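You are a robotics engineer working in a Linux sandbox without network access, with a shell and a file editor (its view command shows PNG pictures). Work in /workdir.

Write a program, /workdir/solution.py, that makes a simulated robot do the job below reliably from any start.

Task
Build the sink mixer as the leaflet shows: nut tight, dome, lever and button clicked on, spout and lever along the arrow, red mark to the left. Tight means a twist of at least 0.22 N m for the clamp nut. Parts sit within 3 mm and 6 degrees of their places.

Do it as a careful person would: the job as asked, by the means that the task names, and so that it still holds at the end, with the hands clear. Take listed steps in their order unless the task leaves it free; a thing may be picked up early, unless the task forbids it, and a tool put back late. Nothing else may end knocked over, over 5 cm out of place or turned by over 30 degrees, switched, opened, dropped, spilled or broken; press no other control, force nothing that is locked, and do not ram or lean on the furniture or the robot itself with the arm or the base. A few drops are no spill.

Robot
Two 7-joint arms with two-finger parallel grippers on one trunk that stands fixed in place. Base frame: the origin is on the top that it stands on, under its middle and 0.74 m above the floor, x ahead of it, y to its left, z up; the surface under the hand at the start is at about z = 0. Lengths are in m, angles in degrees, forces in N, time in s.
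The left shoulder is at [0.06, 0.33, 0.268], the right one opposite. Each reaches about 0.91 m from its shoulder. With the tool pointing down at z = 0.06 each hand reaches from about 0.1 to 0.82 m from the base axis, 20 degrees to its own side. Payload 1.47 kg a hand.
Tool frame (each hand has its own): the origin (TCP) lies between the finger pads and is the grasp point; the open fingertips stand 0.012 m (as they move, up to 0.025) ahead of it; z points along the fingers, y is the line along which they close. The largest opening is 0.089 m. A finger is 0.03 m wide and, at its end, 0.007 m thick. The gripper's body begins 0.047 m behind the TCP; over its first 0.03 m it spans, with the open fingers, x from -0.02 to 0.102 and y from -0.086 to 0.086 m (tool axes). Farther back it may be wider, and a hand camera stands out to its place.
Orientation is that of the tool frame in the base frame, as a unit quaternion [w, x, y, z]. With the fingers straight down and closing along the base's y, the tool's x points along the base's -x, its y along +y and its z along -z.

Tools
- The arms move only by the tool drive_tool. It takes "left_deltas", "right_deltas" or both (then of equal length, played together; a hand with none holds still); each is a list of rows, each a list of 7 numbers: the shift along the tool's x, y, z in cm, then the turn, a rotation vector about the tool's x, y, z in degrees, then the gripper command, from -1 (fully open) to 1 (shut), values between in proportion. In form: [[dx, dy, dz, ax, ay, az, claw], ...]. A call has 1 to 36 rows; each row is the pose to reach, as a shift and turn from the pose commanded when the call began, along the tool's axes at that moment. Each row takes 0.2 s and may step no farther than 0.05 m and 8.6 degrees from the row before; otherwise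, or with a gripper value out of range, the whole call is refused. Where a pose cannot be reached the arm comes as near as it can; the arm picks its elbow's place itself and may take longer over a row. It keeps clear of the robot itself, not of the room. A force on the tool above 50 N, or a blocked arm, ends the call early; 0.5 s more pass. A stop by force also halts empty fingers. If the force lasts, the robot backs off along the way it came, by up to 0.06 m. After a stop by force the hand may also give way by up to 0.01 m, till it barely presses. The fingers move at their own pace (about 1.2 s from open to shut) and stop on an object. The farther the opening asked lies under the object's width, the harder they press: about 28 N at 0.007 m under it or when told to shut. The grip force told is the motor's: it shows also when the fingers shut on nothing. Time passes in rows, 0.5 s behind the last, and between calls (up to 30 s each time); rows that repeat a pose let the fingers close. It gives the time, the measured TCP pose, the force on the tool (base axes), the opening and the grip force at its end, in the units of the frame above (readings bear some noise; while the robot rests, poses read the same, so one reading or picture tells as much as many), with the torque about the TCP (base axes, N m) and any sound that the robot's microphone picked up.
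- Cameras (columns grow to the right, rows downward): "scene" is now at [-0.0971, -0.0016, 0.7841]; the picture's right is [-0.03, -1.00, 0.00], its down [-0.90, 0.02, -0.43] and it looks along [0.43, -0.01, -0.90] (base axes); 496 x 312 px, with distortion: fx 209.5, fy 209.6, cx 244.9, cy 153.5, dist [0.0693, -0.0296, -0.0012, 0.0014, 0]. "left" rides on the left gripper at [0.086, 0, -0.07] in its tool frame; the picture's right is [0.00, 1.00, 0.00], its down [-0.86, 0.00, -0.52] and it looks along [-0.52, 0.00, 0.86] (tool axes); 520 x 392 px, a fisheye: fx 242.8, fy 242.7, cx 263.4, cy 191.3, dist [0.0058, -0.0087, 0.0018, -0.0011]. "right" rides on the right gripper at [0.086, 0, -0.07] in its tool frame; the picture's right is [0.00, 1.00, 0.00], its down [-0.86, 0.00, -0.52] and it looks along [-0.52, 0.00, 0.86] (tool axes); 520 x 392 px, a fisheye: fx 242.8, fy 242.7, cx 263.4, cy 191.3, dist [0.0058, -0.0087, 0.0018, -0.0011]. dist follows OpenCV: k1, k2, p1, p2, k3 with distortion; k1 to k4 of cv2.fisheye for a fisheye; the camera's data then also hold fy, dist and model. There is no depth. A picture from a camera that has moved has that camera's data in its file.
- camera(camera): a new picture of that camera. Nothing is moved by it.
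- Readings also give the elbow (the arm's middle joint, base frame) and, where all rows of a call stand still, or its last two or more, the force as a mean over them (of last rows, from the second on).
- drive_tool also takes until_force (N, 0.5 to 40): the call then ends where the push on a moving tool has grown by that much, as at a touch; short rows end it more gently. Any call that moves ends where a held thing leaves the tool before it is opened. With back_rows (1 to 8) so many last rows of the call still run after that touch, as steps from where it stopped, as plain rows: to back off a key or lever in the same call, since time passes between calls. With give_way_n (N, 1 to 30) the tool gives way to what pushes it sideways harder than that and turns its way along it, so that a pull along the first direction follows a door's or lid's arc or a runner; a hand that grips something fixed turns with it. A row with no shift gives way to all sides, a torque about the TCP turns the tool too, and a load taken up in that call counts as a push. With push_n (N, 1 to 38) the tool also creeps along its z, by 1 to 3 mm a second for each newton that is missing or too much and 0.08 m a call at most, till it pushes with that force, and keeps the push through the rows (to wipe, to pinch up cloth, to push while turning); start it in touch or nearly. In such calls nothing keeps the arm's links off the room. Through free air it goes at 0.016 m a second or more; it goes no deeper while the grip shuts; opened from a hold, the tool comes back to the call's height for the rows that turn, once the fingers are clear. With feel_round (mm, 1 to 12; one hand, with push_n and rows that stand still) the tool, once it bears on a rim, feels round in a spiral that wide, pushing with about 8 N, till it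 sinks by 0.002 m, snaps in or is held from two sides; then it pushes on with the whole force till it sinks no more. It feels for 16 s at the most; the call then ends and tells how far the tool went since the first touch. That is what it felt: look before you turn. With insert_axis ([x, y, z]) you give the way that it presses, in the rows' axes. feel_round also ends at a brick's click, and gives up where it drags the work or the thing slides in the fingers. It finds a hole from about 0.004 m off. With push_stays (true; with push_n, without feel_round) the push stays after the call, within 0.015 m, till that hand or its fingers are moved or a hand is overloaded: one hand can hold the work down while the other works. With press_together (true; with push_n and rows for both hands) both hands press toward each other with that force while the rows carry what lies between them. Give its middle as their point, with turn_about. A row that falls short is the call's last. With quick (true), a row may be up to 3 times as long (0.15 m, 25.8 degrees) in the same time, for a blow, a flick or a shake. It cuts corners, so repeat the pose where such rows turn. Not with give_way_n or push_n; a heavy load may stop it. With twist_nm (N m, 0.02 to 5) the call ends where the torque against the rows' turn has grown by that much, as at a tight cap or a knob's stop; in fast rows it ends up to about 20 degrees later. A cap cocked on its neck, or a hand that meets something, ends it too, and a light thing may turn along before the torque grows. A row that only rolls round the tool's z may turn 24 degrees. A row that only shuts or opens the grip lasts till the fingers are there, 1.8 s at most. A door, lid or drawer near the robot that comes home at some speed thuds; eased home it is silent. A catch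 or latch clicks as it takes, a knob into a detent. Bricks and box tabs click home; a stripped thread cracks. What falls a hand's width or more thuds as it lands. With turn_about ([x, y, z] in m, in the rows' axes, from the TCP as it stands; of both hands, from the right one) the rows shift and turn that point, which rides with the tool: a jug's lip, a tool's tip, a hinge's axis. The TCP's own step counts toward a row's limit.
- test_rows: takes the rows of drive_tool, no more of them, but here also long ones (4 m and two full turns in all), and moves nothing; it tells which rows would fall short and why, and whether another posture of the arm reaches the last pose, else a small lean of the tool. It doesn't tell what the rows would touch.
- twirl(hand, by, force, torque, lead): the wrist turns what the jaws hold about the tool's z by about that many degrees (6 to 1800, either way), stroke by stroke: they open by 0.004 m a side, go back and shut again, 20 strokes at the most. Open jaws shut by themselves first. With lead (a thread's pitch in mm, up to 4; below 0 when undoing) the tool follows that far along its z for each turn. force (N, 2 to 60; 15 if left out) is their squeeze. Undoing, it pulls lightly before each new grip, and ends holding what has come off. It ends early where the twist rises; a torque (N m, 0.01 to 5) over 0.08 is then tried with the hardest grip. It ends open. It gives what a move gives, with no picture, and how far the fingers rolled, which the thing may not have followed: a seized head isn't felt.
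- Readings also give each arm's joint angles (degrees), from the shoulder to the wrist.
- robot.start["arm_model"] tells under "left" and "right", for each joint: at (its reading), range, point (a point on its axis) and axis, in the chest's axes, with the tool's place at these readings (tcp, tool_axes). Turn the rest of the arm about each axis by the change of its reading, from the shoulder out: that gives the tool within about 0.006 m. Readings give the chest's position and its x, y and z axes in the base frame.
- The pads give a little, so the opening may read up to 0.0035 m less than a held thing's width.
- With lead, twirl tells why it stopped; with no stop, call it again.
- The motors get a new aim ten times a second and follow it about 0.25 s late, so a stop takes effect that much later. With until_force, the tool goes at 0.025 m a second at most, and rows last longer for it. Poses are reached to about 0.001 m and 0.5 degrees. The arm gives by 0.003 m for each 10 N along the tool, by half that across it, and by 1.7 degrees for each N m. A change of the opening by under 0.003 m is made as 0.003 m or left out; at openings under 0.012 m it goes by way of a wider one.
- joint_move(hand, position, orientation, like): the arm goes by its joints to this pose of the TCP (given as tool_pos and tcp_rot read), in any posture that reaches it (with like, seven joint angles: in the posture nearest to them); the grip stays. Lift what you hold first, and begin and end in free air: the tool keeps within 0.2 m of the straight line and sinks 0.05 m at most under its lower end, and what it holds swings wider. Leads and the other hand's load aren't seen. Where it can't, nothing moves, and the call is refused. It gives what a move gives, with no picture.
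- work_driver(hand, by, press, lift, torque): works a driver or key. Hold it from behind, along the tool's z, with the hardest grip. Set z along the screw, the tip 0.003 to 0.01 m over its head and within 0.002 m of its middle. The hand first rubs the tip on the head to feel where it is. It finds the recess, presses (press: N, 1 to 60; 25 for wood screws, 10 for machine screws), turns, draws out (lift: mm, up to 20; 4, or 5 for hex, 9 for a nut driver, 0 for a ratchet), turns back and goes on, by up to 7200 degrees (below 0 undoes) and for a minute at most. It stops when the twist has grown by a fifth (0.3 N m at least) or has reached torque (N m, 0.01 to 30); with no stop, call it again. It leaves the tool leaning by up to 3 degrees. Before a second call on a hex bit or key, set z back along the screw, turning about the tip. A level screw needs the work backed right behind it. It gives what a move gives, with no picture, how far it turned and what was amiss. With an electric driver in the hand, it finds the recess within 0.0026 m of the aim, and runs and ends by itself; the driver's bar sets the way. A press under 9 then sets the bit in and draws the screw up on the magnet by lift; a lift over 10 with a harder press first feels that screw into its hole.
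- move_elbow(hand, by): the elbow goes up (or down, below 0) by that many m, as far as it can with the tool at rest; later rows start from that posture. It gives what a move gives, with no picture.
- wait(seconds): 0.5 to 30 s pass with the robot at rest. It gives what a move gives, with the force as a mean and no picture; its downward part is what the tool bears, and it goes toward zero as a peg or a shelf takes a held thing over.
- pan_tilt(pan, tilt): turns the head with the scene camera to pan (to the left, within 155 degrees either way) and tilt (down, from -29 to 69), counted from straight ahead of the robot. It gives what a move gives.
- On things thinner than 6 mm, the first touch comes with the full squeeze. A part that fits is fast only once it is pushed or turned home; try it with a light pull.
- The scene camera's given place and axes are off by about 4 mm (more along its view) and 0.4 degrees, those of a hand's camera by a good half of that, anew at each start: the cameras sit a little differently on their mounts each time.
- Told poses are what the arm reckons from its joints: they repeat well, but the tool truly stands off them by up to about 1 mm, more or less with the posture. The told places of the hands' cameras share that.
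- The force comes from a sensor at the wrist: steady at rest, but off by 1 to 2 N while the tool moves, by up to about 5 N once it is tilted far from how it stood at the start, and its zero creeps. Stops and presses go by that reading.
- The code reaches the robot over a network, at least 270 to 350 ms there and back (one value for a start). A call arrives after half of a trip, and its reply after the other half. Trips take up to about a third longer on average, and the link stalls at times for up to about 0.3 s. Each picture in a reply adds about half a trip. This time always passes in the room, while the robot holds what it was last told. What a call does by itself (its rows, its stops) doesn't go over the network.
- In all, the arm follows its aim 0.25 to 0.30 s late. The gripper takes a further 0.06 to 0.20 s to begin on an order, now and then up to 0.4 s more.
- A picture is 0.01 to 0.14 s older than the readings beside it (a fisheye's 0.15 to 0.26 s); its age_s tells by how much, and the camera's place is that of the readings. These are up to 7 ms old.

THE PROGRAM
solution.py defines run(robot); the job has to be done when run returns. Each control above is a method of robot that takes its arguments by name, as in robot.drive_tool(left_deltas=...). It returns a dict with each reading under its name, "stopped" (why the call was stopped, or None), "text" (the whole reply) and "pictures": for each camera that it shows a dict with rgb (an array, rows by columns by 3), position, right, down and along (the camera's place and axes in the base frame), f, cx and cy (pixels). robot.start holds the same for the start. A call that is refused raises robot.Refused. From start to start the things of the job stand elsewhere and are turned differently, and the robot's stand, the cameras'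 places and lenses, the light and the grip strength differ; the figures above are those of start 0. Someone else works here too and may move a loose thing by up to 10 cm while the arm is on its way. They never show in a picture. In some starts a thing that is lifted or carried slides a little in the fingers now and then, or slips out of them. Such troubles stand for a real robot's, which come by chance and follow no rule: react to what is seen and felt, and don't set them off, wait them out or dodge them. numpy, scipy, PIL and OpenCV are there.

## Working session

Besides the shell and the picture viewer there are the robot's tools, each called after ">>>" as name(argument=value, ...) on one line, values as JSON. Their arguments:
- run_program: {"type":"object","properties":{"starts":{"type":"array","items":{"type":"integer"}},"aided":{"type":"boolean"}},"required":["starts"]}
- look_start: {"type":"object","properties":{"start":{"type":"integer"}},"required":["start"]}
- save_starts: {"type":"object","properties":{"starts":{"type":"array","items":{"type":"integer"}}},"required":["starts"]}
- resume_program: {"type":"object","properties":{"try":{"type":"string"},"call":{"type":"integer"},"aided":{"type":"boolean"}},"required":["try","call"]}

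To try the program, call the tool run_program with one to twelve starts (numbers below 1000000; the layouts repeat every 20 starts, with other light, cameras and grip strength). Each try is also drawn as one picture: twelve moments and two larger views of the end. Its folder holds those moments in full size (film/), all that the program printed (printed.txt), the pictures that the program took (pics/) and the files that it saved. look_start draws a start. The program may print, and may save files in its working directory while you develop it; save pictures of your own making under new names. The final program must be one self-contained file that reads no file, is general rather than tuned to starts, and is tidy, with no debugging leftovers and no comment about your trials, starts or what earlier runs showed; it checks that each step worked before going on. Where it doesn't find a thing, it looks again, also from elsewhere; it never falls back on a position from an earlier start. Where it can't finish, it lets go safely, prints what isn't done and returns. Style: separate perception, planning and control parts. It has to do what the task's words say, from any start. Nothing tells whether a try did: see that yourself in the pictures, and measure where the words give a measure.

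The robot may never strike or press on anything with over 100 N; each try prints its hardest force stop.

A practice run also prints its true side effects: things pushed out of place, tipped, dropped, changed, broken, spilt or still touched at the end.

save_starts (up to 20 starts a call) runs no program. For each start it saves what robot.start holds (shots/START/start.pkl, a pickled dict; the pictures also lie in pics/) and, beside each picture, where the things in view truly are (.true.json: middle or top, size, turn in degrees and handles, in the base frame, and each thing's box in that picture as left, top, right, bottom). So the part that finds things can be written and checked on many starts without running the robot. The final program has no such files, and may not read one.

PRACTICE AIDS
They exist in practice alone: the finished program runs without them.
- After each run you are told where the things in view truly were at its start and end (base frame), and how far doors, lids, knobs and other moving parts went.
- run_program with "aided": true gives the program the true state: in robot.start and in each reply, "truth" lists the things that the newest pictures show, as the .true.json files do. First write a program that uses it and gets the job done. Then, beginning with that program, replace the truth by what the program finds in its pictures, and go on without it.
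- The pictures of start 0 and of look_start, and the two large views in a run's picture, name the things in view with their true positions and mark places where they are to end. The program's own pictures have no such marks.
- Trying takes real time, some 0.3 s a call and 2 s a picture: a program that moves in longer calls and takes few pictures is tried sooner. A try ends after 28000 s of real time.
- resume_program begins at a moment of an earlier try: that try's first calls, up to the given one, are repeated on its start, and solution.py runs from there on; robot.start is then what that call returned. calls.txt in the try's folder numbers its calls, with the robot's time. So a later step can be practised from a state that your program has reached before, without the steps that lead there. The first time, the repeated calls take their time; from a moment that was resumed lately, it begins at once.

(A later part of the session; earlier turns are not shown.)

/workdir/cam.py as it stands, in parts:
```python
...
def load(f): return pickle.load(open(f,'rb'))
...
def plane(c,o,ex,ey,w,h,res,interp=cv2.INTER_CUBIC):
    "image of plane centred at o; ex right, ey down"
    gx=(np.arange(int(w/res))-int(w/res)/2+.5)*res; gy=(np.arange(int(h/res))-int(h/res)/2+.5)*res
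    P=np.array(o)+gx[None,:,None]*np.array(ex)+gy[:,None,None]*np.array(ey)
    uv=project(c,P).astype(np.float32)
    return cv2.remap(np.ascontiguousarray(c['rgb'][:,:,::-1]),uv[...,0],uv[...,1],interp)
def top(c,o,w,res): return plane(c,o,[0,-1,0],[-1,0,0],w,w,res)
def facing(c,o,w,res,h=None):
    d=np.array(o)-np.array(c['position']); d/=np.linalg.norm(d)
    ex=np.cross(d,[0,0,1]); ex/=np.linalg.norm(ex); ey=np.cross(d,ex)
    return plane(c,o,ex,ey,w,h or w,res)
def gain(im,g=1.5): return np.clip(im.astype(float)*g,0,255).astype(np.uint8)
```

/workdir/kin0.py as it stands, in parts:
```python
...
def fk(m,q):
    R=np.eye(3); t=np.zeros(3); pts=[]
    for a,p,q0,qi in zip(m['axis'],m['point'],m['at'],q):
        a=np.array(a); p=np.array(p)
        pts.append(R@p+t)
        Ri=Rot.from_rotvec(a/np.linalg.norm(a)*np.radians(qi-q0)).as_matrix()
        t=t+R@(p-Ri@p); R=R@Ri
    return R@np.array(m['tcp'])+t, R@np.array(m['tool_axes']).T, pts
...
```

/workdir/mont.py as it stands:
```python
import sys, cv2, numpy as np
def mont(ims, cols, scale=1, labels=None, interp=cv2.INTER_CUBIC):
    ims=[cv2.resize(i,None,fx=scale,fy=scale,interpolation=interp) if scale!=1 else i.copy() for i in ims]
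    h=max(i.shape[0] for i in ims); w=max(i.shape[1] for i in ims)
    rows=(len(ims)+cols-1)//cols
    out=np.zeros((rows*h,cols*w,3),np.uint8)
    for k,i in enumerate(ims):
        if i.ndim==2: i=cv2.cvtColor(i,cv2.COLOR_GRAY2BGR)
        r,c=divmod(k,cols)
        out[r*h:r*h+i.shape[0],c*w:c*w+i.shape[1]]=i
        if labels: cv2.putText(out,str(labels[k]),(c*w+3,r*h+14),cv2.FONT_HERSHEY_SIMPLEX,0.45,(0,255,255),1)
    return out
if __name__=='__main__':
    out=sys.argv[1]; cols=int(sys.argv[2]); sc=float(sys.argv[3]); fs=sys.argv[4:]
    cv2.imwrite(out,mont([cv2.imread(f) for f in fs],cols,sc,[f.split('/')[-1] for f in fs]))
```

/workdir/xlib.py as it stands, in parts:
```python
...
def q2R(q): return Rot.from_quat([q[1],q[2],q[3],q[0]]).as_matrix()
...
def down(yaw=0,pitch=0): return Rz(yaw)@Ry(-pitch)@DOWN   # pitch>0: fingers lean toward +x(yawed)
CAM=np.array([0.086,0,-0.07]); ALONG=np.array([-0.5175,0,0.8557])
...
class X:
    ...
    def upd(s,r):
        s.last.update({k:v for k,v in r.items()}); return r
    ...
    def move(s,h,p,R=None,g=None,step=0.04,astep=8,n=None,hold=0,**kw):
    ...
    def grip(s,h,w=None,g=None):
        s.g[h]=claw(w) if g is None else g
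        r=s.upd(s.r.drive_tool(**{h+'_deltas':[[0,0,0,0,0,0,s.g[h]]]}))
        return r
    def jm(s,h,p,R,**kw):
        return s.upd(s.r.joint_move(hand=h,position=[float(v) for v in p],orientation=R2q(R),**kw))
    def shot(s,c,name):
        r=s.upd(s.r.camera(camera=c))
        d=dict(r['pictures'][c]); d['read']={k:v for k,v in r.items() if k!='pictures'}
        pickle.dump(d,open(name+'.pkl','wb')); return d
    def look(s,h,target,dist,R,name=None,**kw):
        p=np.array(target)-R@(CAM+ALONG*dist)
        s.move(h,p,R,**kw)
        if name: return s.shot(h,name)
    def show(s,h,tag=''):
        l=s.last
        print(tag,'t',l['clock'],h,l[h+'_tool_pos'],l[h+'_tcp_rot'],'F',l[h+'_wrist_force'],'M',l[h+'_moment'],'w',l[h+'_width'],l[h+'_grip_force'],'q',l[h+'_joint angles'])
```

View /workdir/v/m.png

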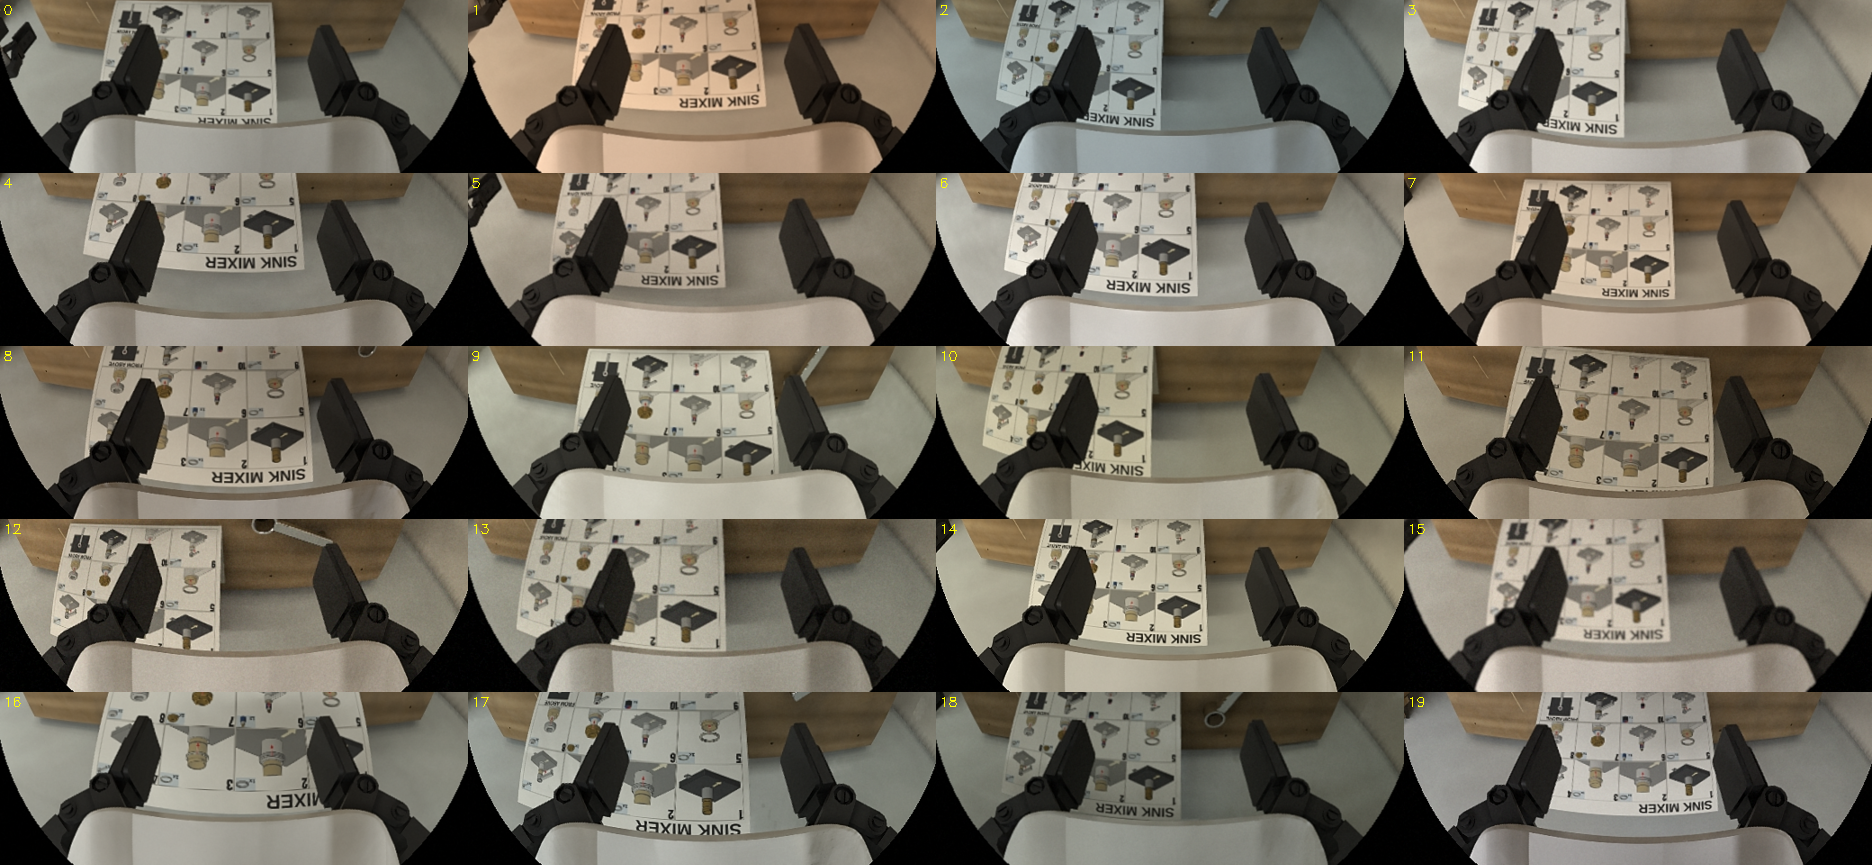

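```bash
cd /workdir; python3 - <<'E'
from kin0 import *
import re,ast
st=pickle.load(open('shots/0/start.pkl','rb'))
for l in open('runs/004_start0/printed.txt').read().splitlines()[::2]:
    h=l.split()[3]; a=[ast.literal_eval(x) for x in re.findall(r'\[[^\]]*\]',l)]
    p,R,pts=fk(st['arm_model'][h],a[4])
    print(h,np.round((p+[0,0,0.268]-a[0])*1000,1),np.round(Rot.from_matrix(R.T@q2R(a[1])).as_rotvec(degrees=True),2))
for h in ['left','right']:
    p,R,pts=fk(st['arm_model'][h],[0]*7); print(h,np.round(p,4),np.round(R,3),np.round(pts,4))
for s in range(20):
    st=pickle.load(open(f'shots/{s}/start.pkl','rb'))
    print(s,st['left_joint angles'],st['right_joint angles'],np.round(fk(st['arm_model']['left'],[0]*7)[0],4))
print(pickle.load(open('runs/004_start0/base0.pkl','rb'))['read'].keys())
E
```

```text
left [0.1 0.  0.3] [ 0.05 -0.03  0.03]
left [-0.4 -0.1  0. ] [ 0.02 -0.07 -0.03]
left [-0.5  0.1 -0. ] [-0.04 -0.09 -0.02]
left [-0.1 -0.1  0.3] [ 0.05 -0.01 -0.06]
left [0.2 0.1 0.4] [-0.06  0.07  0.02]
left [0.1 0.4 0.5] [0.03 0.07 0.09]
left [-0.7 -0.3 -0.1] [ 0.1  -0.1   0.11]
right [-0.2  0.1 -0. ] [-0.02  0.01  0.  ]
right [-0.1  0.1  0.1] [ 0.06  0.03 -0.02]
right [-0.3  0.4 -0.2] [ 0.02 -0.03  0.09]
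right [-0.1  0.  -0.1] [-0.05 -0.01 -0.06]
right [-0.  -0.1  0. ] [0.05 0.02 0.05]
right [-0.4 -0.2 -0.2] [-0.11 -0.05  0.08]
right [0.2 0.  0.2] [-0.03  0.1  -0.01]
right [-0.3 -0.  -0.1] [-0.04 -0.02  0.05]
left [-0.041   0.3299  0.8823] [[-1.  0.  0.]
 [-0. -1.  0.]
 [ 0.  0.  1.]] [[ 0.06    0.33    0.    ]
 [ 0.06    0.33    0.    ]
 [ 0.0601  0.33    0.2931]
 [ 0.1125  0.33    0.293 ]
 [ 0.035   0.33    0.6355]
 [ 0.035   0.33    0.6355]
 [-0.041   0.33    0.7326]]
right [-0.0409 -0.3301  0.8823] [[-1. -0.  0.]
 [ 0. -1. -0.]
 [ 0. -0.  1.]] [[ 0.06   -0.33    0.    ]
 [ 0.06   -0.33    0.    ]
 [ 0.06   -0.33    0.2931]
 [ 0.1126 -0.33    0.293 ]
 [ 0.0351 -0.3301  0.6355]
 [ 0.0351 -0.3301  0.6355]
 [-0.0409 -0.3301  0.7325]]
0 [60.8, -29.4, -22.6, 116.7, -10.9, 90.8, -139.3] [83.1, -28.0, -49.1, 119.4, -21.2, 80.5, -138.7] [-0.041   0.3299  0.8823]
1 [41.2, -2.6, 2.2, 91.7, 0.1, 90.8, -136.6] [73.8, -42.8, -42.8, 127.8, -27.5, 86.8, -138.7] [-0.0409  0.33    0.8823]
2 [75.2, -45.8, -39.2, 119.2, -27.3, 98.4, -138.7] [42.1, -12.4, -4.1, 100.9, -1.0, 91.5, -141.8] [-0.0409  0.33    0.8824]
3 [62.8, -39.0, -25.3, 126.5, -15.5, 89.6, -137.4] [57.4, -22.6, -19.4, 118.2, -7.4, 83.2, -139.8] [-0.041   0.33    0.8825]
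4 [28.2, -0.3, 4.2, 90.7, 0.0, 89.7, -147.5] [75.4, -47.7, -38.6, 119.0, -27.8, 100.0, -138.3] [-0.041   0.33    0.8823]
5 [49.8, -17.6, -12.2, 107.1, -3.7, 90.1, -141.9] [78.6, -34.9, -45.7, 122.8, -24.4, 83.7, -138.6] [-0.041   0.33    0.8824]
6 [48.9, -16.5, -10.9, 110.6, -3.1, 85.6, -141.3] [63.0, -32.9, -24.5, 119.5, -13.1, 90.9, -138.2] [-0.0411  0.33    0.8824]
7 [36.9, -15.5, 9.4, 103.3, 2.5, 92.1, -134.0] [65.1, -52.4, -34.1, 125.1, -26.9, 100.8, -142.6] [-0.0411  0.33    0.8824]
8 [37.1, -7.3, 4.3, 108.4, 0.5, 78.9, -138.8] [73.1, -57.5, -33.4, 119.3, -29.7, 110.5, -137.8] [-0.0411  0.3299  0.8823]
9 [47.8, -14.7, -9.2, 116.5, -2.4, 78.1, -140.6] [74.2, -43.8, -40.5, 122.6, -26.8, 93.0, -139.1] [-0.0412  0.33    0.8824]
10 [83.4, -42.6, -45.5, 119.7, -28.9, 92.6, -134.9] [55.9, -20.1, -18.0, 120.9, -6.2, 78.4, -139.8] [-0.041   0.3299  0.8823]
11 [39.5, -20.9, -5.1, 123.2, -2.1, 77.6, -145.0] [76.6, -37.5, -43.9, 123.1, -25.1, 86.2, -139.0] [-0.041   0.33    0.8823]
12 [40.6, -23.3, -7.0, 124.2, -2.9, 79.1, -145.3] [64.6, -26.4, -24.6, 112.3, -10.8, 92.1, -138.1] [-0.0409  0.33    0.8824]
13 [36.6, -25.3, -16.6, 127.3, -7.2, 77.2, -156.8] [63.2, -28.7, -24.3, 117.0, -11.4, 89.4, -138.2] [-0.041   0.3301  0.8824]
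14 [60.4, -27.2, -22.0, 114.7, -10.0, 90.5, -139.4] [59.3, -26.7, -21.8, 121.5, -9.7, 83.7, -139.4] [-0.0409  0.3299  0.8823]
15 [52.0, -21.1, -14.9, 112.5, -5.4, 88.0, -141.7] [75.9, -39.3, -44.6, 127.3, -26.9, 83.8, -138.3] [-0.041   0.3299  0.8824]
16 [20.8, 14.1, 19.0, 86.0, -4.6, 80.6, -140.0] [-72.6, -21.8, 39.5, 107.0, 13.7, 90.1, 145.0] [-0.0411  0.33    0.8823]
17 [77.7, -33.8, -45.8, 124.4, -23.8, 81.3, -139.2] [38.0, -11.4, 1.0, 112.7, 0.3, 78.6, -140.9] [-0.0411  0.3298  0.8822]
18 [51.5, -20.3, -14.3, 113.5, -4.9, 86.2, -141.4] [62.7, -31.0, -24.9, 123.9, -12.6, 84.7, -137.8] [-0.0409  0.33    0.8824]
19 [40.8, -21.0, -6.6, 110.2, -2.4, 90.7, -145.4] [62.5, -36.3, -24.5, 121.4, -14.2, 92.3, -138.1] [-0.0408  0.33    0.8823]
dict_keys(['stopped', 'text', 'taken', 'truth'])
```

```bash
cd /workdir; cat > solution.py <<'E'
import sys; sys.path.insert(0,'/workdir')
from xlib import *
def run(robot):
    x=X(robot)
    x.move('left',[0.42,0.12,0.25],down(90))
    R=down(90,59)
    p=np.array([0.42,0.12,0.31])-R@(CAM+ALONG*0.28)
    r=x.jm('right',p,R); print(r['text'])
    for w in [0.0887,0.05,0.016]:
        x.grip('left',w); x.show('left'); x.shot('right',f'gripA{int(w*1000)}')
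    x.move('left',[0.42,0.12,0.25],down(0))
    x.shot('right',f'gripB')
    x.grip('left',g=-1)
    x.jm('right',[0.40,-0.3,0.3],down(0))
    # post
    x.jm('left',[0.33,0.05,0.25],down(180,50)); x.show('left')
    x.shot('left','post0')
    x.jm('left',[0.2,0.13,0.2],down(225,40)); x.show('left')
    x.shot('left','post1')
    x.jm('left',[0.25,0.16,0.2],down(90)); x.show('left')
    x.move('left',[0.20,0.14,0.035],down(90))
    for w in [0.0887,0.07,0.058,0.05,0.044,0.035,0.026,0.016,0.0]:
        x.grip('left',w)
        r=x.move('left',[0.20,0.14,0.005],None,step=0.001,until_force=2); x.show('left',str(w))
        r=x.upd(robot.wait(seconds=0.5)); x.show('left',str(w))
        x.move('left',[0.20,0.14,0.03],None)
    print(r['text'])
E
```

```text
(no output)
```

>>> run_program(starts=[0], aided=true)

```text
start 0: the program ran to its end; ended at 99 s after 54 calls; force stops 0; side effects: none; picture: runs/005_start0/film.png
truly, at the start (base frame, m): base ring middle [0.189, 0.269, 0.005], turned 114.0 degrees; slip ring middle [0.324, 0.41, 0.021], turned -75.0 degrees; swivel spout middle [0.495, 0.35, 0.021], turned -177.0 degrees; slip ring middle [0.347, 0.323, 0.021], turned -75.0 degrees; tap cartridge middle [0.241, -0.167, 0.033], turned -170.0 degrees; clamp nut middle [0.318, -0.307, 0.011], turned -8.0 degrees; dome cover middle [0.119, -0.143, 0.008], turned -8.0 degrees; tap lever middle [0.379, -0.15, 0.014], turned -106.0 degrees; index button middle [0.314, -0.24, 0.008], turned 18.0 degrees; mixer leaflet middle [0.662, 0.045, 0.133], turned -91.0 degrees; ring rest middle [0.335, 0.367, 0.012], turned -75.0 degrees
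truly, at the end (base frame, m): base ring middle [0.189, 0.269, 0.005], turned 114.0 degrees; slip ring middle [0.324, 0.41, 0.021], turned -75.0 degrees; swivel spout middle [0.495, 0.35, 0.021], turned -177.0 degrees; slip ring middle [0.347, 0.323, 0.021], turned -75.0 degrees; tap cartridge middle [0.241, -0.167, 0.033], turned -170.0 degrees; clamp nut middle [0.318, -0.307, 0.011], turned -8.0 degrees; dome cover middle [0.119, -0.143, 0.008], turned -8.0 degrees; tap lever middle [0.379, -0.15, 0.014], turned -106.0 degrees; index button middle [0.314, -0.24, 0.008], turned 18.0 degrees; ring rest middle [0.335, 0.367, 0.012], turned -75.0 degrees
.707, 0.001] F [-0.3, 0.1, 0.4] M [-0.01, -0.05, 0.01] w 0.0348 0.1 q [104.4, -30.2, -67.6, 171.9, -56.6, 34.1, 1.3]
stopped stopped in row 7 (left hand): the force on the tool changed by as much as was asked; the commanded pose now lies on the row's line, as far along as the tool got
0.026 t 83.2 left [0.2007, 0.14, 0.0251] [-0.002, 0.708, -0.707, 0.001] F [-0.4, 0.3, 0.6] M [-0.05, -0.05, 0.01] w 0.0261 0.0 q [104.2, -30.1, -67.6, 171.7, -56.3, 34.2, 0.9]
0.026 t 84.5 left [0.2007, 0.1401, 0.0251] [-0.002, 0.708, -0.707, 0.001] F [-0.3, 0.1, 0.6] M [-0.03, -0.05, 0.01] w 0.0261 0.0 q [104.2, -30.1, -67.5, 171.8, -56.3, 34.2, 1.0]
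stopped stopped in row 7 (left hand): the force on the tool changed by as much as was asked; the commanded pose now lies on the row's line, as far along as the tool got
0.016 t 89.5 left [0.1994, 0.1399, 0.0253] [-0.002, 0.708, -0.707, 0.001] F [-0.4, -0.3, 1.0] M [0.05, -0.06, 0.01] w 0.0159 0.1 q [104.0, -30.1, -67.1, 171.9, -56.1, 34.1, 1.0]
0.016 t 90.9 left [0.1994, 0.1399, 0.0253] [-0.002, 0.708, -0.707, 0.001] F [-0.4, -0.5, 0.8] M [0.05, -0.06, 0.01] w 0.0159 0.1 q [103.9, -30.1, -67.0, 171.9, -56.1, 34.1, 1.0]
stopped stopped in row 8 (left hand): the force on the tool changed by as much as was asked; the commanded pose now lies on the row's line, as far along as the tool got
0.0 t 95.9 left [0.2004, 0.1401, 0.0245] [-0.002, 0.708, -0.707, 0.001] F [-0.5, 0.3, 0.8] M [-0.04, -0.08, 0.01] w 0.0 22.6 q [104.0, -29.6, -67.3, 171.8, -56.0, 33.6, 0.7]
0.0 t 97.3 left [0.2004, 0.1401, 0.0244] [-0.002, 0.708, -0.707, 0.001] F [-0.3, 0.3, 1.1] M [-0.03, -0.06, 0.01] w 0.0 22.6 q [104.0, -29.5, -67.3, 171.9, -56.0, 33.6, 0.7]
clock: 97.3
left_tool_pos: [0.2004, 0.1401, 0.0244]
left_tcp_rot: [-0.002, 0.708, -0.707, 0.001]
left_wrist_force: [-0.3, 0.3, 1.1]
left_mean force: [-0.38, 0.34, 1.07]
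left_moment: [-0.03, -0.06, 0.01]
left_width: 0.0
left_grip_force: 22.6
left_joint angles: [104.0, -29.5, -67.3, 171.9, -56.0, 33.6, 0.7]
left_elbow: [0.138, 0.4411, 0.5329]
right_tool_pos: [0.3996, -0.3004, 0.3002]
right_tcp_rot: [0.0, 0.0, 1.0, -0.002]
right_wrist_force: [-0.2, 0.2, -0.4]
right_mean force: [-0.12, 0.08, -0.21]
right_moment: [-0.02, -0.01, -0.01]
right_width: 0.0887
right_grip_force: 0.1
right_joint angles: [-94.2, -78.4, 48.6, 124.2, 54.1, 114.9, 128.9]
right_elbow: [0.12, -0.0541, 0.361]
chest position: [-0.0001, -0.0002, 0.2679]
chest axes: [[1.0, 0.0, 0.0], [0.0, 1.0, 0.0], [0.0, 0.0, 1.0]]
head pan, tilt: [-1.5, 64.2]
```

```bash
cd /workdir; grep -E "^(0\.| t )" runs/005_start0/printed.txt | cut -c1-200; head -24 runs/005_start0/printed.txt | grep right; python3 - <<'E'
from cam import *
from mont import mont
def grid(im,res,w,h,step=0.01):
    im=im.copy(); H,W=im.shape[:2]
    for k in range(-30,31):
        x=int(round(W/2+k*step/res)); y=int(round(H/2+k*step/res))
        col=(0,0,255) if k%5==0 else (0,200,0)
        ov=im.copy(); cv2.line(ov,(x,0),(x,H),col,1); cv2.line(ov,(0,y),(W,y),col,1); im=cv2.addWeighted(im,0.65,ov,0.35,0)
    return im
ims=[]
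for n in ['gripA88','gripA50','gripA16','gripB']:
    c=load(f'runs/005_start0/{n}.pkl')
    ims.append(grid(gain(plane(c,[0.42,0.12,0.35],[1,0,0],[0,0,-1],0.3,0.3,0.0005),1.3),0.0005,0.3,0.3))
for n in ['post0','post1']:
    c=load(f'runs/005_start0/{n}.pkl'); ims.append(cv2.resize(c['rgb'][::-1,::-1,::-1],None,fx=1.15,fy=1.15))
cv2.imwrite('v/m.png',mont(ims,3,1))
E
```

```text
 t 9.5 left [0.4198, 0.1201, 0.2504] [0.001, -0.706, 0.708, 0.002] F [0.1, 0.1, 0.7] M [-0.01, 0.02, 0.0] w 0.0887 0.1 q [45.5, -11.1, -14.2, 124.7, -3.1, 66.3, -57.4]
 t 11.8 left [0.4198, 0.1201, 0.2504] [0.001, -0.706, 0.708, 0.002] F [0.3, 0.1, 0.6] M [-0.01, 0.05, 0.0] w 0.0499 0.1 q [45.5, -11.1, -14.2, 124.7, -3.1, 66.3, -57.4]
 t 13.9 left [0.4198, 0.12, 0.2504] [0.001, -0.706, 0.708, 0.002] F [0.3, 0.2, 0.6] M [-0.02, 0.04, 0.0] w 0.0159 0.1 q [45.5, -11.1, -14.2, 124.7, -3.1, 66.3, -57.4]
 t 28.0 left [0.3297, 0.0504, 0.25] [0.0, 0.907, 0.001, -0.422] F [-0.1, 0.1, 0.7] M [0.0, -0.09, 0.01] w 0.0887 0.0 q [46.6, 18.3, -19.1, 96.8, 27.5, 111.5, 25.3]
 t 30.9 left [0.2, 0.1298, 0.1997] [0.131, 0.869, 0.36, -0.314] F [-0.3, 0.2, 0.0] M [-0.02, -0.05, 0.04] w 0.0887 0.0 q [22.5, -37.1, -1.2, 158.9, 36.1, 78.9, 52.7]
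 t 33.9 left [0.25, 0.1599, 0.1998] [-0.003, -0.706, 0.708, 0.001] F [0.0, 0.5, 0.4] M [-0.07, 0.0, 0.0] w 0.0887 0.1 q [94.2, -61.0, -42.7, 155.2, -36.7, 80.1, -12.7]
0.0887 t 42.9 left [0.2005, 0.1402, 0.0124] [-0.002, 0.708, -0.707, 0.001] F [0.0, 0.0, 0.8] M [-0.01, -0.01, 0.01] w 0.0887 0.0 q [109.6, -26.0, -73.9, 171.4, -59.1, 29.6, 2.9]
0.0887 t 44.3 left [0.2004, 0.1402, 0.0124] [-0.002, 0.708, -0.707, 0.001] F [0.0, 0.0, 0.8] M [-0.01, -0.01, 0.01] w 0.0887 0.1 q [109.5, -26.0, -73.9, 171.4, -59.2, 29.6, 2.9]
0.07 t 50.6 left [0.2003, 0.1401, 0.0188] [-0.002, 0.708, -0.707, 0.001] F [0.0, -0.2, 1.1] M [0.03, 0.02, 0.01] w 0.0699 0.2 q [107.0, -28.5, -70.9, 171.6, -58.2, 32.3, 2.3]
0.07 t 51.9 left [0.2004, 0.1401, 0.0188] [-0.002, 0.708, -0.707, 0.001] F [-0.1, 0.0, 1.0] M [0.02, 0.01, 0.0] w 0.0699 0.3 q [107.0, -28.5, -70.9, 171.6, -58.2, 32.3, 2.3]
0.058 t 57.5 left [0.1999, 0.14, 0.0215] [-0.002, 0.708, -0.707, 0.001] F [0.1, 0.3, 0.8] M [-0.04, 0.0, 0.01] w 0.058 0.1 q [105.9, -29.5, -69.5, 171.7, -57.6, 33.3, 1.9]
0.058 t 58.9 left [0.1998, 0.14, 0.0215] [-0.002, 0.708, -0.707, 0.001] F [0.0, 0.2, 0.8] M [-0.02, -0.01, 0.0] w 0.058 0.0 q [105.8, -29.5, -69.5, 171.7, -57.6, 33.3, 2.0]
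0.05 t 64.2 left [0.1999, 0.1398, 0.0232] [-0.002, 0.708, -0.707, 0.001] F [0.0, 0.1, 0.9] M [-0.02, 0.0, 0.01] w 0.0499 0.2 q [105.4, -29.8, -68.8, 171.7, -57.2, 33.7, 1.7]
0.05 t 65.5 left [0.1998, 0.1398, 0.0232] [-0.002, 0.708, -0.707, 0.001] F [0.2, 0.1, 1.1] M [-0.01, 0.02, 0.01] w 0.0499 0.1 q [105.4, -29.8, -68.8, 171.7, -57.2, 33.7, 1.7]
0.044 t 70.6 left [0.2002, 0.1401, 0.0236] [-0.002, 0.708, -0.707, 0.001] F [0.3, -0.5, 0.8] M [0.02, 0.04, 0.02] w 0.0441 0.0 q [104.8, -30.0, -68.3, 171.8, -56.9, 33.9, 1.4]
0.044 t 71.9 left [0.2002, 0.1401, 0.0237] [-0.002, 0.708, -0.707, 0.001] F [0.1, -0.2, 0.7] M [0.02, 0.02, 0.01] w 0.0441 0.0 q [104.8, -30.0, -68.3, 171.8, -56.9, 33.9, 1.4]
0.035 t 76.9 left [0.1993, 0.1399, 0.0247] [-0.002, 0.708, -0.707, 0.001] F [-0.2, 0.1, 0.4] M [-0.02, -0.04, 0.01] w 0.0348 0.1 q [104.4, -30.2, -67.7, 171.9, -56.5, 34.1, 1.3]
0.035 t 78.3 left [0.1993, 0.14, 0.0248] [-0.002, 0.708, -0.707, 0.001] F [-0.3, 0.1, 0.4] M [-0.01, -0.05, 0.01] w 0.0348 0.1 q [104.4, -30.2, -67.6, 171.9, -56.6, 34.1, 1.3]
0.026 t 83.2 left [0.2007, 0.14, 0.0251] [-0.002, 0.708, -0.707, 0.001] F [-0.4, 0.3, 0.6] M [-0.05, -0.05, 0.01] w 0.0261 0.0 q [104.2, -30.1, -67.6, 171.7, -56.3, 34.2, 0.9]
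0.026 t 84.5 left [0.2007, 0.1401, 0.0251] [-0.002, 0.708, -0.707, 0.001] F [-0.3, 0.1, 0.6] M [-0.03, -0.05, 0.01] w 0.0261 0.0 q [104.2, -30.1, -67.5, 171.8, -56.3, 34.2, 1.0]
0.016 t 89.5 left [0.1994, 0.1399, 0.0253] [-0.002, 0.708, -0.707, 0.001] F [-0.4, -0.3, 1.0] M [0.05, -0.06, 0.01] w 0.0159 0.1 q [104.0, -30.1, -67.1, 171.9, -56.1, 34.1, 1.0]
0.016 t 90.9 left [0.1994, 0.1399, 0.0253] [-0.002, 0.708, -0.707, 0.001] F [-0.4, -0.5, 0.8] M [0.05, -0.06, 0.01] w 0.0159 0.1 q [103.9, -30.1, -67.0, 171.9, -56.1, 34.1, 1.0]
0.0 t 95.9 left [0.2004, 0.1401, 0.0245] [-0.002, 0.708, -0.707, 0.001] F [-0.5, 0.3, 0.8] M [-0.04, -0.08, 0.01] w 0.0 22.6 q [104.0, -29.6, -67.3, 171.8, -56.0, 33.6, 0.7]
0.0 t 97.3 left [0.2004, 0.1401, 0.0244] [-0.002, 0.708, -0.707, 0.001] F [-0.3, 0.3, 1.1] M [-0.03, -0.06, 0.01] w 0.0 22.6 q [104.0, -29.5, -67.3, 171.9, -56.0, 33.6, 0.7]
right_tool_pos: [0.42, -0.0561, 0.3459]
right_tcp_rot: [0.348, -0.614, 0.617, 0.349]
right_wrist_force: [-0.3, -0.1, 0.0]
right_moment: [0.01, -0.03, -0.04]
right_width: 0.0887
right_grip_force: 0.0
right_joint angles: [11.5, -19.5, 2.4, 133.9, 65.9, 66.8, 74.7]
right_elbow: [0.0118, -0.338, 0.5619]
```

View /workdir/v/m.png

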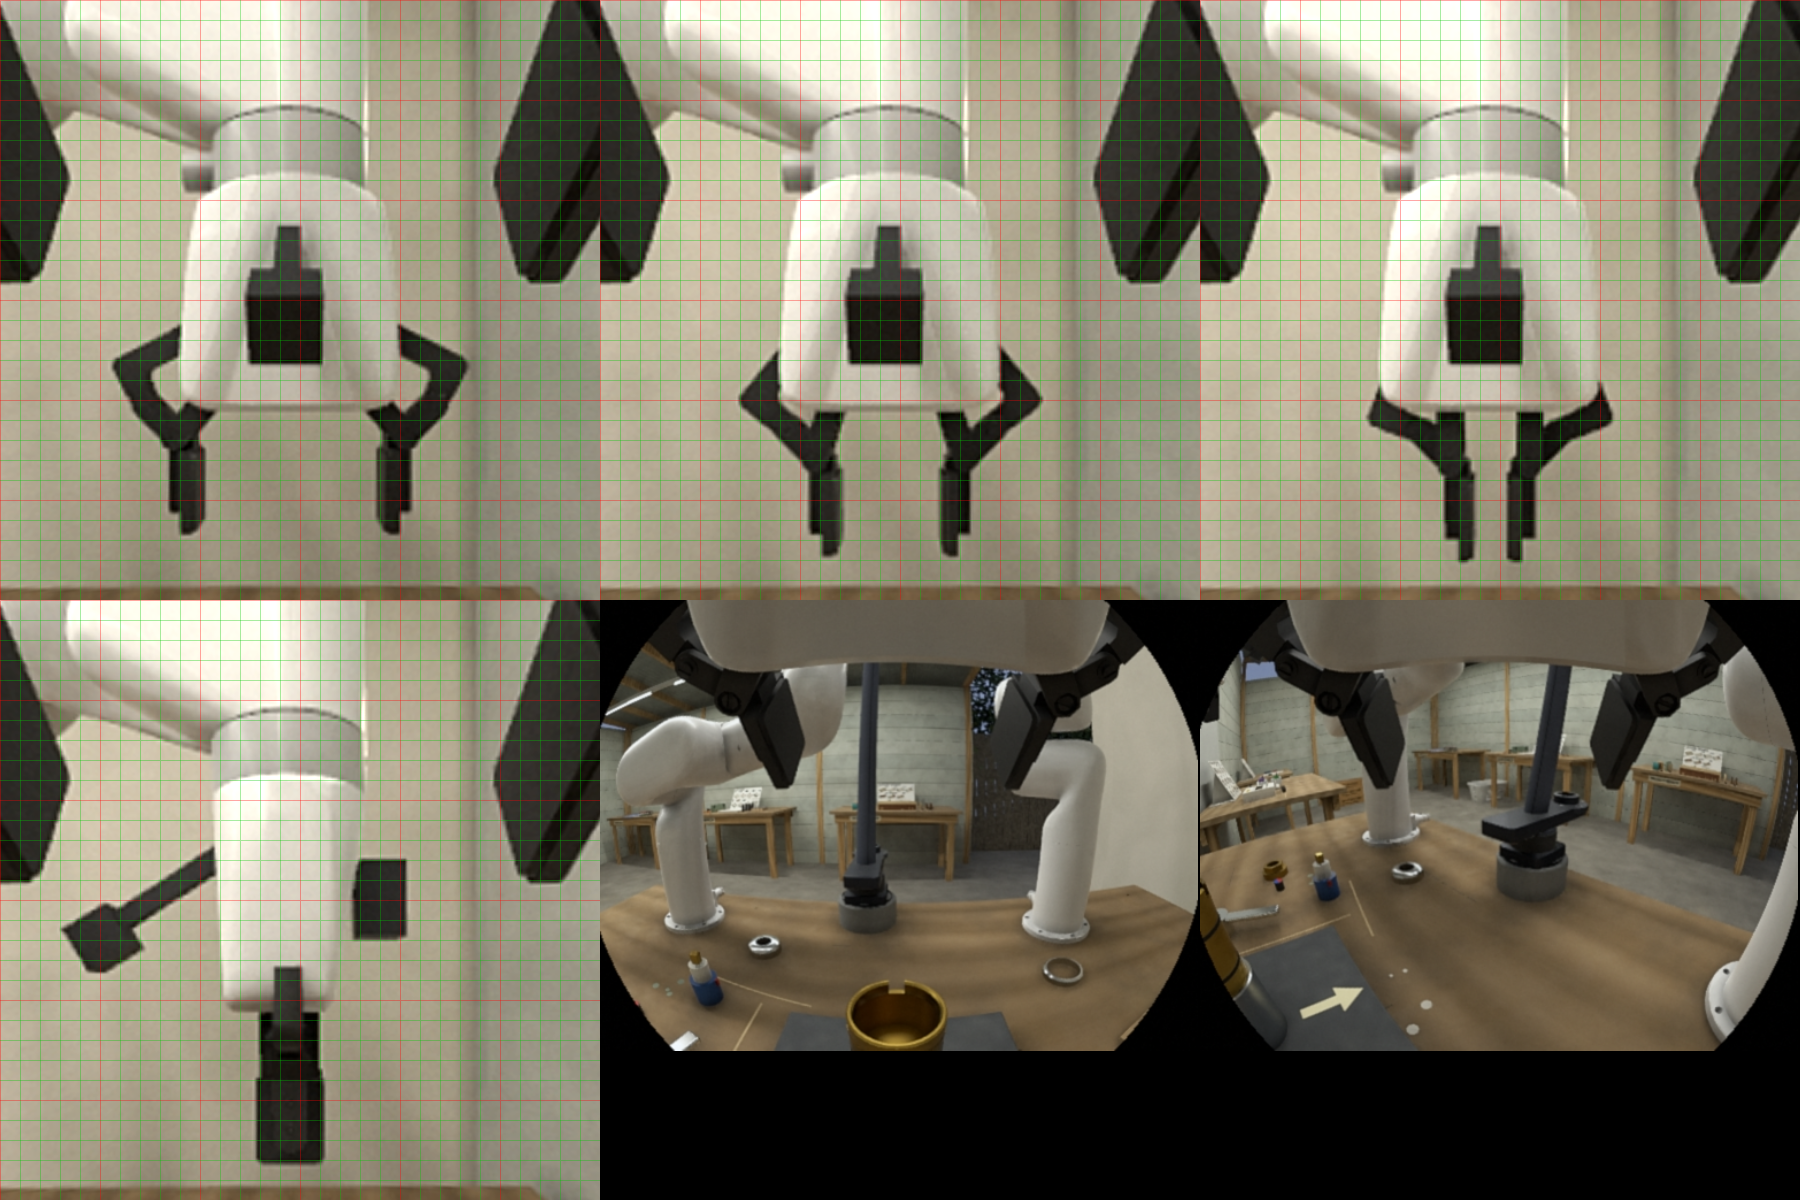

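```bash
cd /workdir; cat > kin.py <<'E'
import numpy as np
from xlib import *
# Left arm in its zero pose: shoulder, upper arm (0.0525, 0.293), forearm (-0.0775, 0.3425), wrist offset 0.076, tool length 0.247
class Kin:
    def __init__(s,model,chest=np.array([0,0,0.268])):
        s.axis=np.array(model['axis']); s.axis/=np.linalg.norm(s.axis,axis=1)[:,None]
        s.point=np.array(model['point'])+chest; s.at=np.array(model['at']); s.range=np.array(model['range'])
        s.tcp=np.array(model['tcp'])+chest; s.R0=np.array(model['tool_axes']).T
    def fk(s,q):
        q=np.atleast_2d(q); n=len(q); R=np.tile(np.eye(3),(n,1,1)); t=np.zeros((n,3)); P=[];A=[]
        for j in range(7):
            P.append(R@s.point[j]+t); A.append(R@s.axis[j])
            Rj=Rot.from_rotvec(np.radians(q[:,j]-s.at[j])[:,None]*s.axis[j]).as_matrix()
            t=t+np.einsum('nij,nj->ni',R,s.point[j]-Rj@s.point[j]); R=R@Rj
        return R@s.tcp+t,R@s.R0,np.stack(P,1),np.stack(A,1)
    def ik(s,p,R,seeds,it=40):
        q=np.array(seeds,float)
        for _ in range(it):
            pp,RR,P,A=s.fk(q)
            e=np.c_[p-pp,0.2*Rot.from_matrix(R@RR.transpose(0,2,1)).as_rotvec()]
            J=np.concatenate([np.cross(A,pp[:,None]-P),0.2*A],2).transpose(0,2,1)
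            dq=np.einsum('nij,ni->nj',J,np.linalg.solve(J@J.transpose(0,2,1)+1e-4*np.eye(6),e[...,None])[...,0])
            dq*=np.minimum(1,0.5/(np.abs(dq).max(1,keepdims=True)+1e-9))
            q=(q+np.degrees(dq)); q[:,[0,2,4,6]]=(q[:,[0,2,4,6]]+180)%360-180
            q=np.clip(q,s.range[:,0]+1,s.range[:,1]-1)
        return q[np.linalg.norm(e,axis=1)<1e-3]
    def best(s,p,R,ref=(30,-10,0,120,0,70,0)):
        rng=np.random.default_rng(0)
        seeds=np.array(ref)+rng.normal(size=(60,7))*[40,10,30,10,10,10,100]
        q=s.ik(np.array(p),R,seeds)
        if not len(q): return None
        c=np.abs(q[:,2])*0.5+np.abs(q[:,4])+3*np.maximum(np.abs(q[:,6])-150,0)+np.maximum(np.abs(q[:,0]-30)-80,0)
        return q[np.argmin(c)]
def go(x,h,p,R):
    k=Kin(x.r.start['arm_model'][h]) if not hasattr(x,'model') else Kin(x.model[h])
    q=k.best(p,R); t0=x.last['clock']
    r=x.jm(h,p,R,like=[float(v) for v in q]); print('go',h,np.round(q),r[h+'_joint angles'],round(r['clock']-t0,1),r['stopped'])
    return r
E
cat > solution.py <<'E'
import sys; sys.path.insert(0,'/workdir')
from kin import *
def run(robot):
    x=X(robot)
    B=np.array([0.365,0.05,0.135])
    go(x,'right',[0.35,-0.4,0.3],down(0))
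    for h,sg in (('left',1),('right',-1)):
        go(x,h,B+[0,0,0.1],down(0))
        for k,yaw in enumerate([0,90,180,270]):
            for j,dz in enumerate([0.025,0.08]):
                x.move(h,B+[0,0,dz],down(sg*yaw)); x.show(h)
                x.upd(robot.wait(seconds=0.5))
                x.shot(h,f'{h}{k}{j}')
        go(x,h,B+[0,0,0.1],down(sg*90))
        x.look(h,B-[0,0,0.04],0.16,down(sg*90,45),h+'side'); x.show(h)
        x.move(h,B+[0,sg*0.1,0.1],down(sg*90))
        if h=='left':
            x.move(h,B+[0,0,0.06],down(sg*90)); 
            r=x.move(h,B+[0,0,-0.06],None,step=0.004,until_force=2); x.show(h,'palm')
            x.move(h,B+[0,0,0.06],None)
            x.grip(h,0.0)
            x.move(h,B+[0.019,0,0.04],None)
            r=x.move(h,B+[0.019,0,0.01],None,step=0.001,until_force=2); x.show(h,'rim')
            x.move(h,B+[0.0,0,0.05],None)
            r=x.move(h,B+[0.0,0,-0.01],None,step=0.002,until_force=2); x.show(h,'bore')
            x.move(h,B+[0.0,0,0.06],None)
            x.move(h,B+[-0.05,0.07,0.06],None)
            x.move(h,[B[0]-0.05,B[1]+0.07,0.065],None)
            r=x.move(h,[B[0]-0.05,B[1]+0.07,0.035],None,step=0.001,until_force=2); x.show(h,'plate')
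            x.move(h,B+[-0.05,0.07,0.1],None,g=-1)
        go(x,h,[0.35,sg*0.4,0.3],down(0))
E
```

```text
(no output)
```

>>> run_program(starts=[0], aided=true)

```text
start 0: the program ran to its end; ended at 138 s after 74 calls; force stops 0; side effects: none; picture: runs/006_start0/film.png
truly, at the start (base frame, m): base ring middle [0.189, 0.269, 0.005], turned 114.0 degrees; slip ring middle [0.324, 0.41, 0.021], turned -75.0 degrees; swivel spout middle [0.495, 0.35, 0.021], turned -177.0 degrees; slip ring middle [0.347, 0.323, 0.021], turned -75.0 degrees; tap cartridge middle [0.241, -0.167, 0.033], turned -170.0 degrees; clamp nut middle [0.318, -0.307, 0.011], turned -8.0 degrees; dome cover middle [0.119, -0.143, 0.008], turned -8.0 degrees; tap lever middle [0.379, -0.15, 0.014], turned -106.0 degrees; index button middle [0.314, -0.24, 0.008], turned 18.0 degrees; mixer leaflet middle [0.662, 0.045, 0.133], turned -91.0 degrees; ring rest middle [0.335, 0.367, 0.012], turned -75.0 degrees
truly, at the end (base frame, m): base ring middle [0.189, 0.269, 0.005], turned 114.0 degrees; slip ring middle [0.324, 0.41, 0.021], turned -75.0 degrees; swivel spout middle [0.495, 0.35, 0.021], turned -177.0 degrees; slip ring middle [0.347, 0.323, 0.021], turned -75.0 degrees; tap cartridge middle [0.241, -0.167, 0.033], turned -170.0 degrees; clamp nut middle [0.318, -0.307, 0.011], turned -8.0 degrees; dome cover middle [0.119, -0.143, 0.008], turned -8.0 degrees; tap lever middle [0.379, -0.15, 0.014], turned -106.0 degrees; index button middle [0.314, -0.24, 0.008], turned 18.0 degrees; ring rest middle [0.335, 0.367, 0.012], turned -75.0 degrees
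mmanded pose now lies on the row's line, as far along as the tool got
bore t 70.0 left [0.3648, 0.0502, 0.1684] [0.002, -0.707, 0.708, 0.003] F [-0.4, 0.6, 0.9] M [-0.01, 0.02, 0.01] w 0.0 17.5 q [41.7, -6.0, 1.0, 133.9, -0.2, 52.4, -47.3]
stopped stopped in row 14 (left hand): the force on the tool changed by as much as was asked; the commanded pose now lies on the row's line, as far along as the tool got
plate t 78.0 left [0.3153, 0.1192, 0.0543] [0.002, -0.706, 0.708, 0.003] F [-0.2, 0.3, 1.3] M [-0.03, -0.03, 0.01] w 0.0 17.8 q [39.5, -5.6, 0.1, 156.9, -0.5, 29.0, -50.1]
go left [-46. -40.  24. 136.  15.  82. 150.] [-45.3, -39.7, 23.1, 136.4, 14.8, 81.3, 150.6] 5.1 None
go right [  52.    3.   -1.  112.    0.   65. -129.] [52.2, 3.0, -1.0, 112.2, 0.0, 64.6, -128.6] 6.6 None
 t 92.9 right [0.365, 0.0501, 0.1594] [-0.003, -0.003, 1.0, -0.002] F [0.1, 0.3, -0.5] M [-0.04, 0.02, -0.01] w 0.0887 0.1 q [51.4, 8.0, -0.2, 119.0, 0.1, 53.3, -129.1]
 t 96.0 right [0.3643, 0.0502, 0.2146] [0.002, 0.002, 1.0, 0.001] F [-0.1, 0.3, -0.6] M [-0.04, -0.01, -0.01] w 0.0887 0.0 q [51.0, 3.9, 0.3, 114.7, -0.1, 61.2, -128.4]
 t 101.1 right [0.3648, 0.0495, 0.16] [0.0, 0.706, 0.708, -0.002] F [0.1, 0.1, -0.3] M [-0.01, 0.02, 0.0] w 0.0887 0.0 q [52.8, 7.7, -1.7, 119.2, 0.2, 53.3, -39.0]
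 t 104.3 right [0.3653, 0.0501, 0.2143] [-0.003, 0.709, 0.705, 0.001] F [-0.4, -0.2, -0.7] M [0.03, -0.06, -0.01] w 0.0887 0.0 q [52.3, 4.0, -1.2, 114.5, 0.4, 61.3, -38.8]
 t 109.5 right [0.3648, 0.0501, 0.16] [0.001, 1.0, 0.0, 0.0] F [0.0, 0.1, 0.2] M [0.0, 0.0, -0.02] w 0.0887 0.1 q [54.5, 7.7, -3.3, 119.3, 0.5, 53.1, 50.9]
 t 112.7 right [0.3648, 0.049, 0.2147] [0.001, 1.0, 0.001, 0.0] F [-0.2, -0.2, -0.8] M [0.01, -0.02, -0.01] w 0.0887 0.1 q [54.0, 4.0, -2.9, 114.4, 0.2, 61.7, 51.0]
 t 117.8 right [0.3655, 0.0505, 0.1597] [0.001, -0.705, 0.709, 0.001] F [-0.2, -0.1, -0.1] M [0.02, -0.02, -0.01] w 0.0887 0.1 q [56.2, 7.8, -5.2, 119.3, 1.0, 52.8, 140.9]
 t 121.0 right [0.3649, 0.0495, 0.2152] [0.001, -0.706, 0.708, 0.001] F [-0.4, -0.2, -0.1] M [0.03, -0.05, -0.01] w 0.0887 0.1 q [55.9, 3.9, -4.8, 114.5, 0.4, 61.5, 141.1]
go right [ 51.   3.   1. 112.  -0.  65. -39.] [47.7, 3.2, 3.7, 112.0, -0.3, 64.9, -38.7] 5.2 None
 t 129.8 right [0.365, 0.0954, 0.1436] [0.271, 0.654, 0.652, -0.271] F [-0.3, 0.0, -0.5] M [-0.04, -0.02, 0.02] w 0.0887 0.1 q [62.5, 53.2, 2.6, 55.3, -21.2, 112.6, -25.7]
go right [-46. -40.  24. 136.  15.  82. 150.] [-45.1, -39.8, 23.0, 136.4, 14.9, 81.4, 150.7] 5.0 None
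```

```bash
cd /workdir; grep -E "^(palm|rim|bore|plate)" runs/006_start0/printed.txt | cut -c1-200;  python3 - <<'E'
from cam import *
from mont import mont
ims=[]
for h in ['left','right']:
  for k in range(4):
    c=load(f'runs/006_start0/{h}{k}0.pkl')
    ims.append(gain(top(c,[0.365,0.05,0.144],0.08,0.0002),1.3))
  c=load(f'runs/006_start0/{h}side.pkl'); ims.append(gain(facing(c,[0.365,0.05,0.09],0.16,0.0004),1.3))
cv2.imwrite('v/m.png',mont(ims,5,1))
E
```

```text
palm t 57.9 left [0.3647, 0.0507, 0.0991] [-0.001, -0.706, 0.708, 0.002] F [-0.7, 0.4, 1.5] M [0.01, -0.04, 0.01] w 0.0887 0.1 q [42.5, 1.3, -0.1, 138.8, 0.2, 40.0, -47.8]
rim t 65.9 left [0.3844, 0.05, 0.1701] [0.002, -0.707, 0.708, 0.002] F [0.3, -0.1, 1.1] M [0.01, 0.01, 0.01] w 0.0 18.6 q [41.1, -3.5, -0.1, 130.9, -0.3, 52.9, -49.0]
bore t 70.0 left [0.3648, 0.0502, 0.1684] [0.002, -0.707, 0.708, 0.003] F [-0.4, 0.6, 0.9] M [-0.01, 0.02, 0.01] w 0.0 17.5 q [41.7, -6.0, 1.0, 133.9, -0.2, 52.4, -47.3]
plate t 78.0 left [0.3153, 0.1192, 0.0543] [0.002, -0.706, 0.708, 0.003] F [-0.2, 0.3, 1.3] M [-0.03, -0.03, 0.01] w 0.0 17.8 q [39.5, -5.6, 0.1, 156.9, -0.5, 29.0, -50.1]
```

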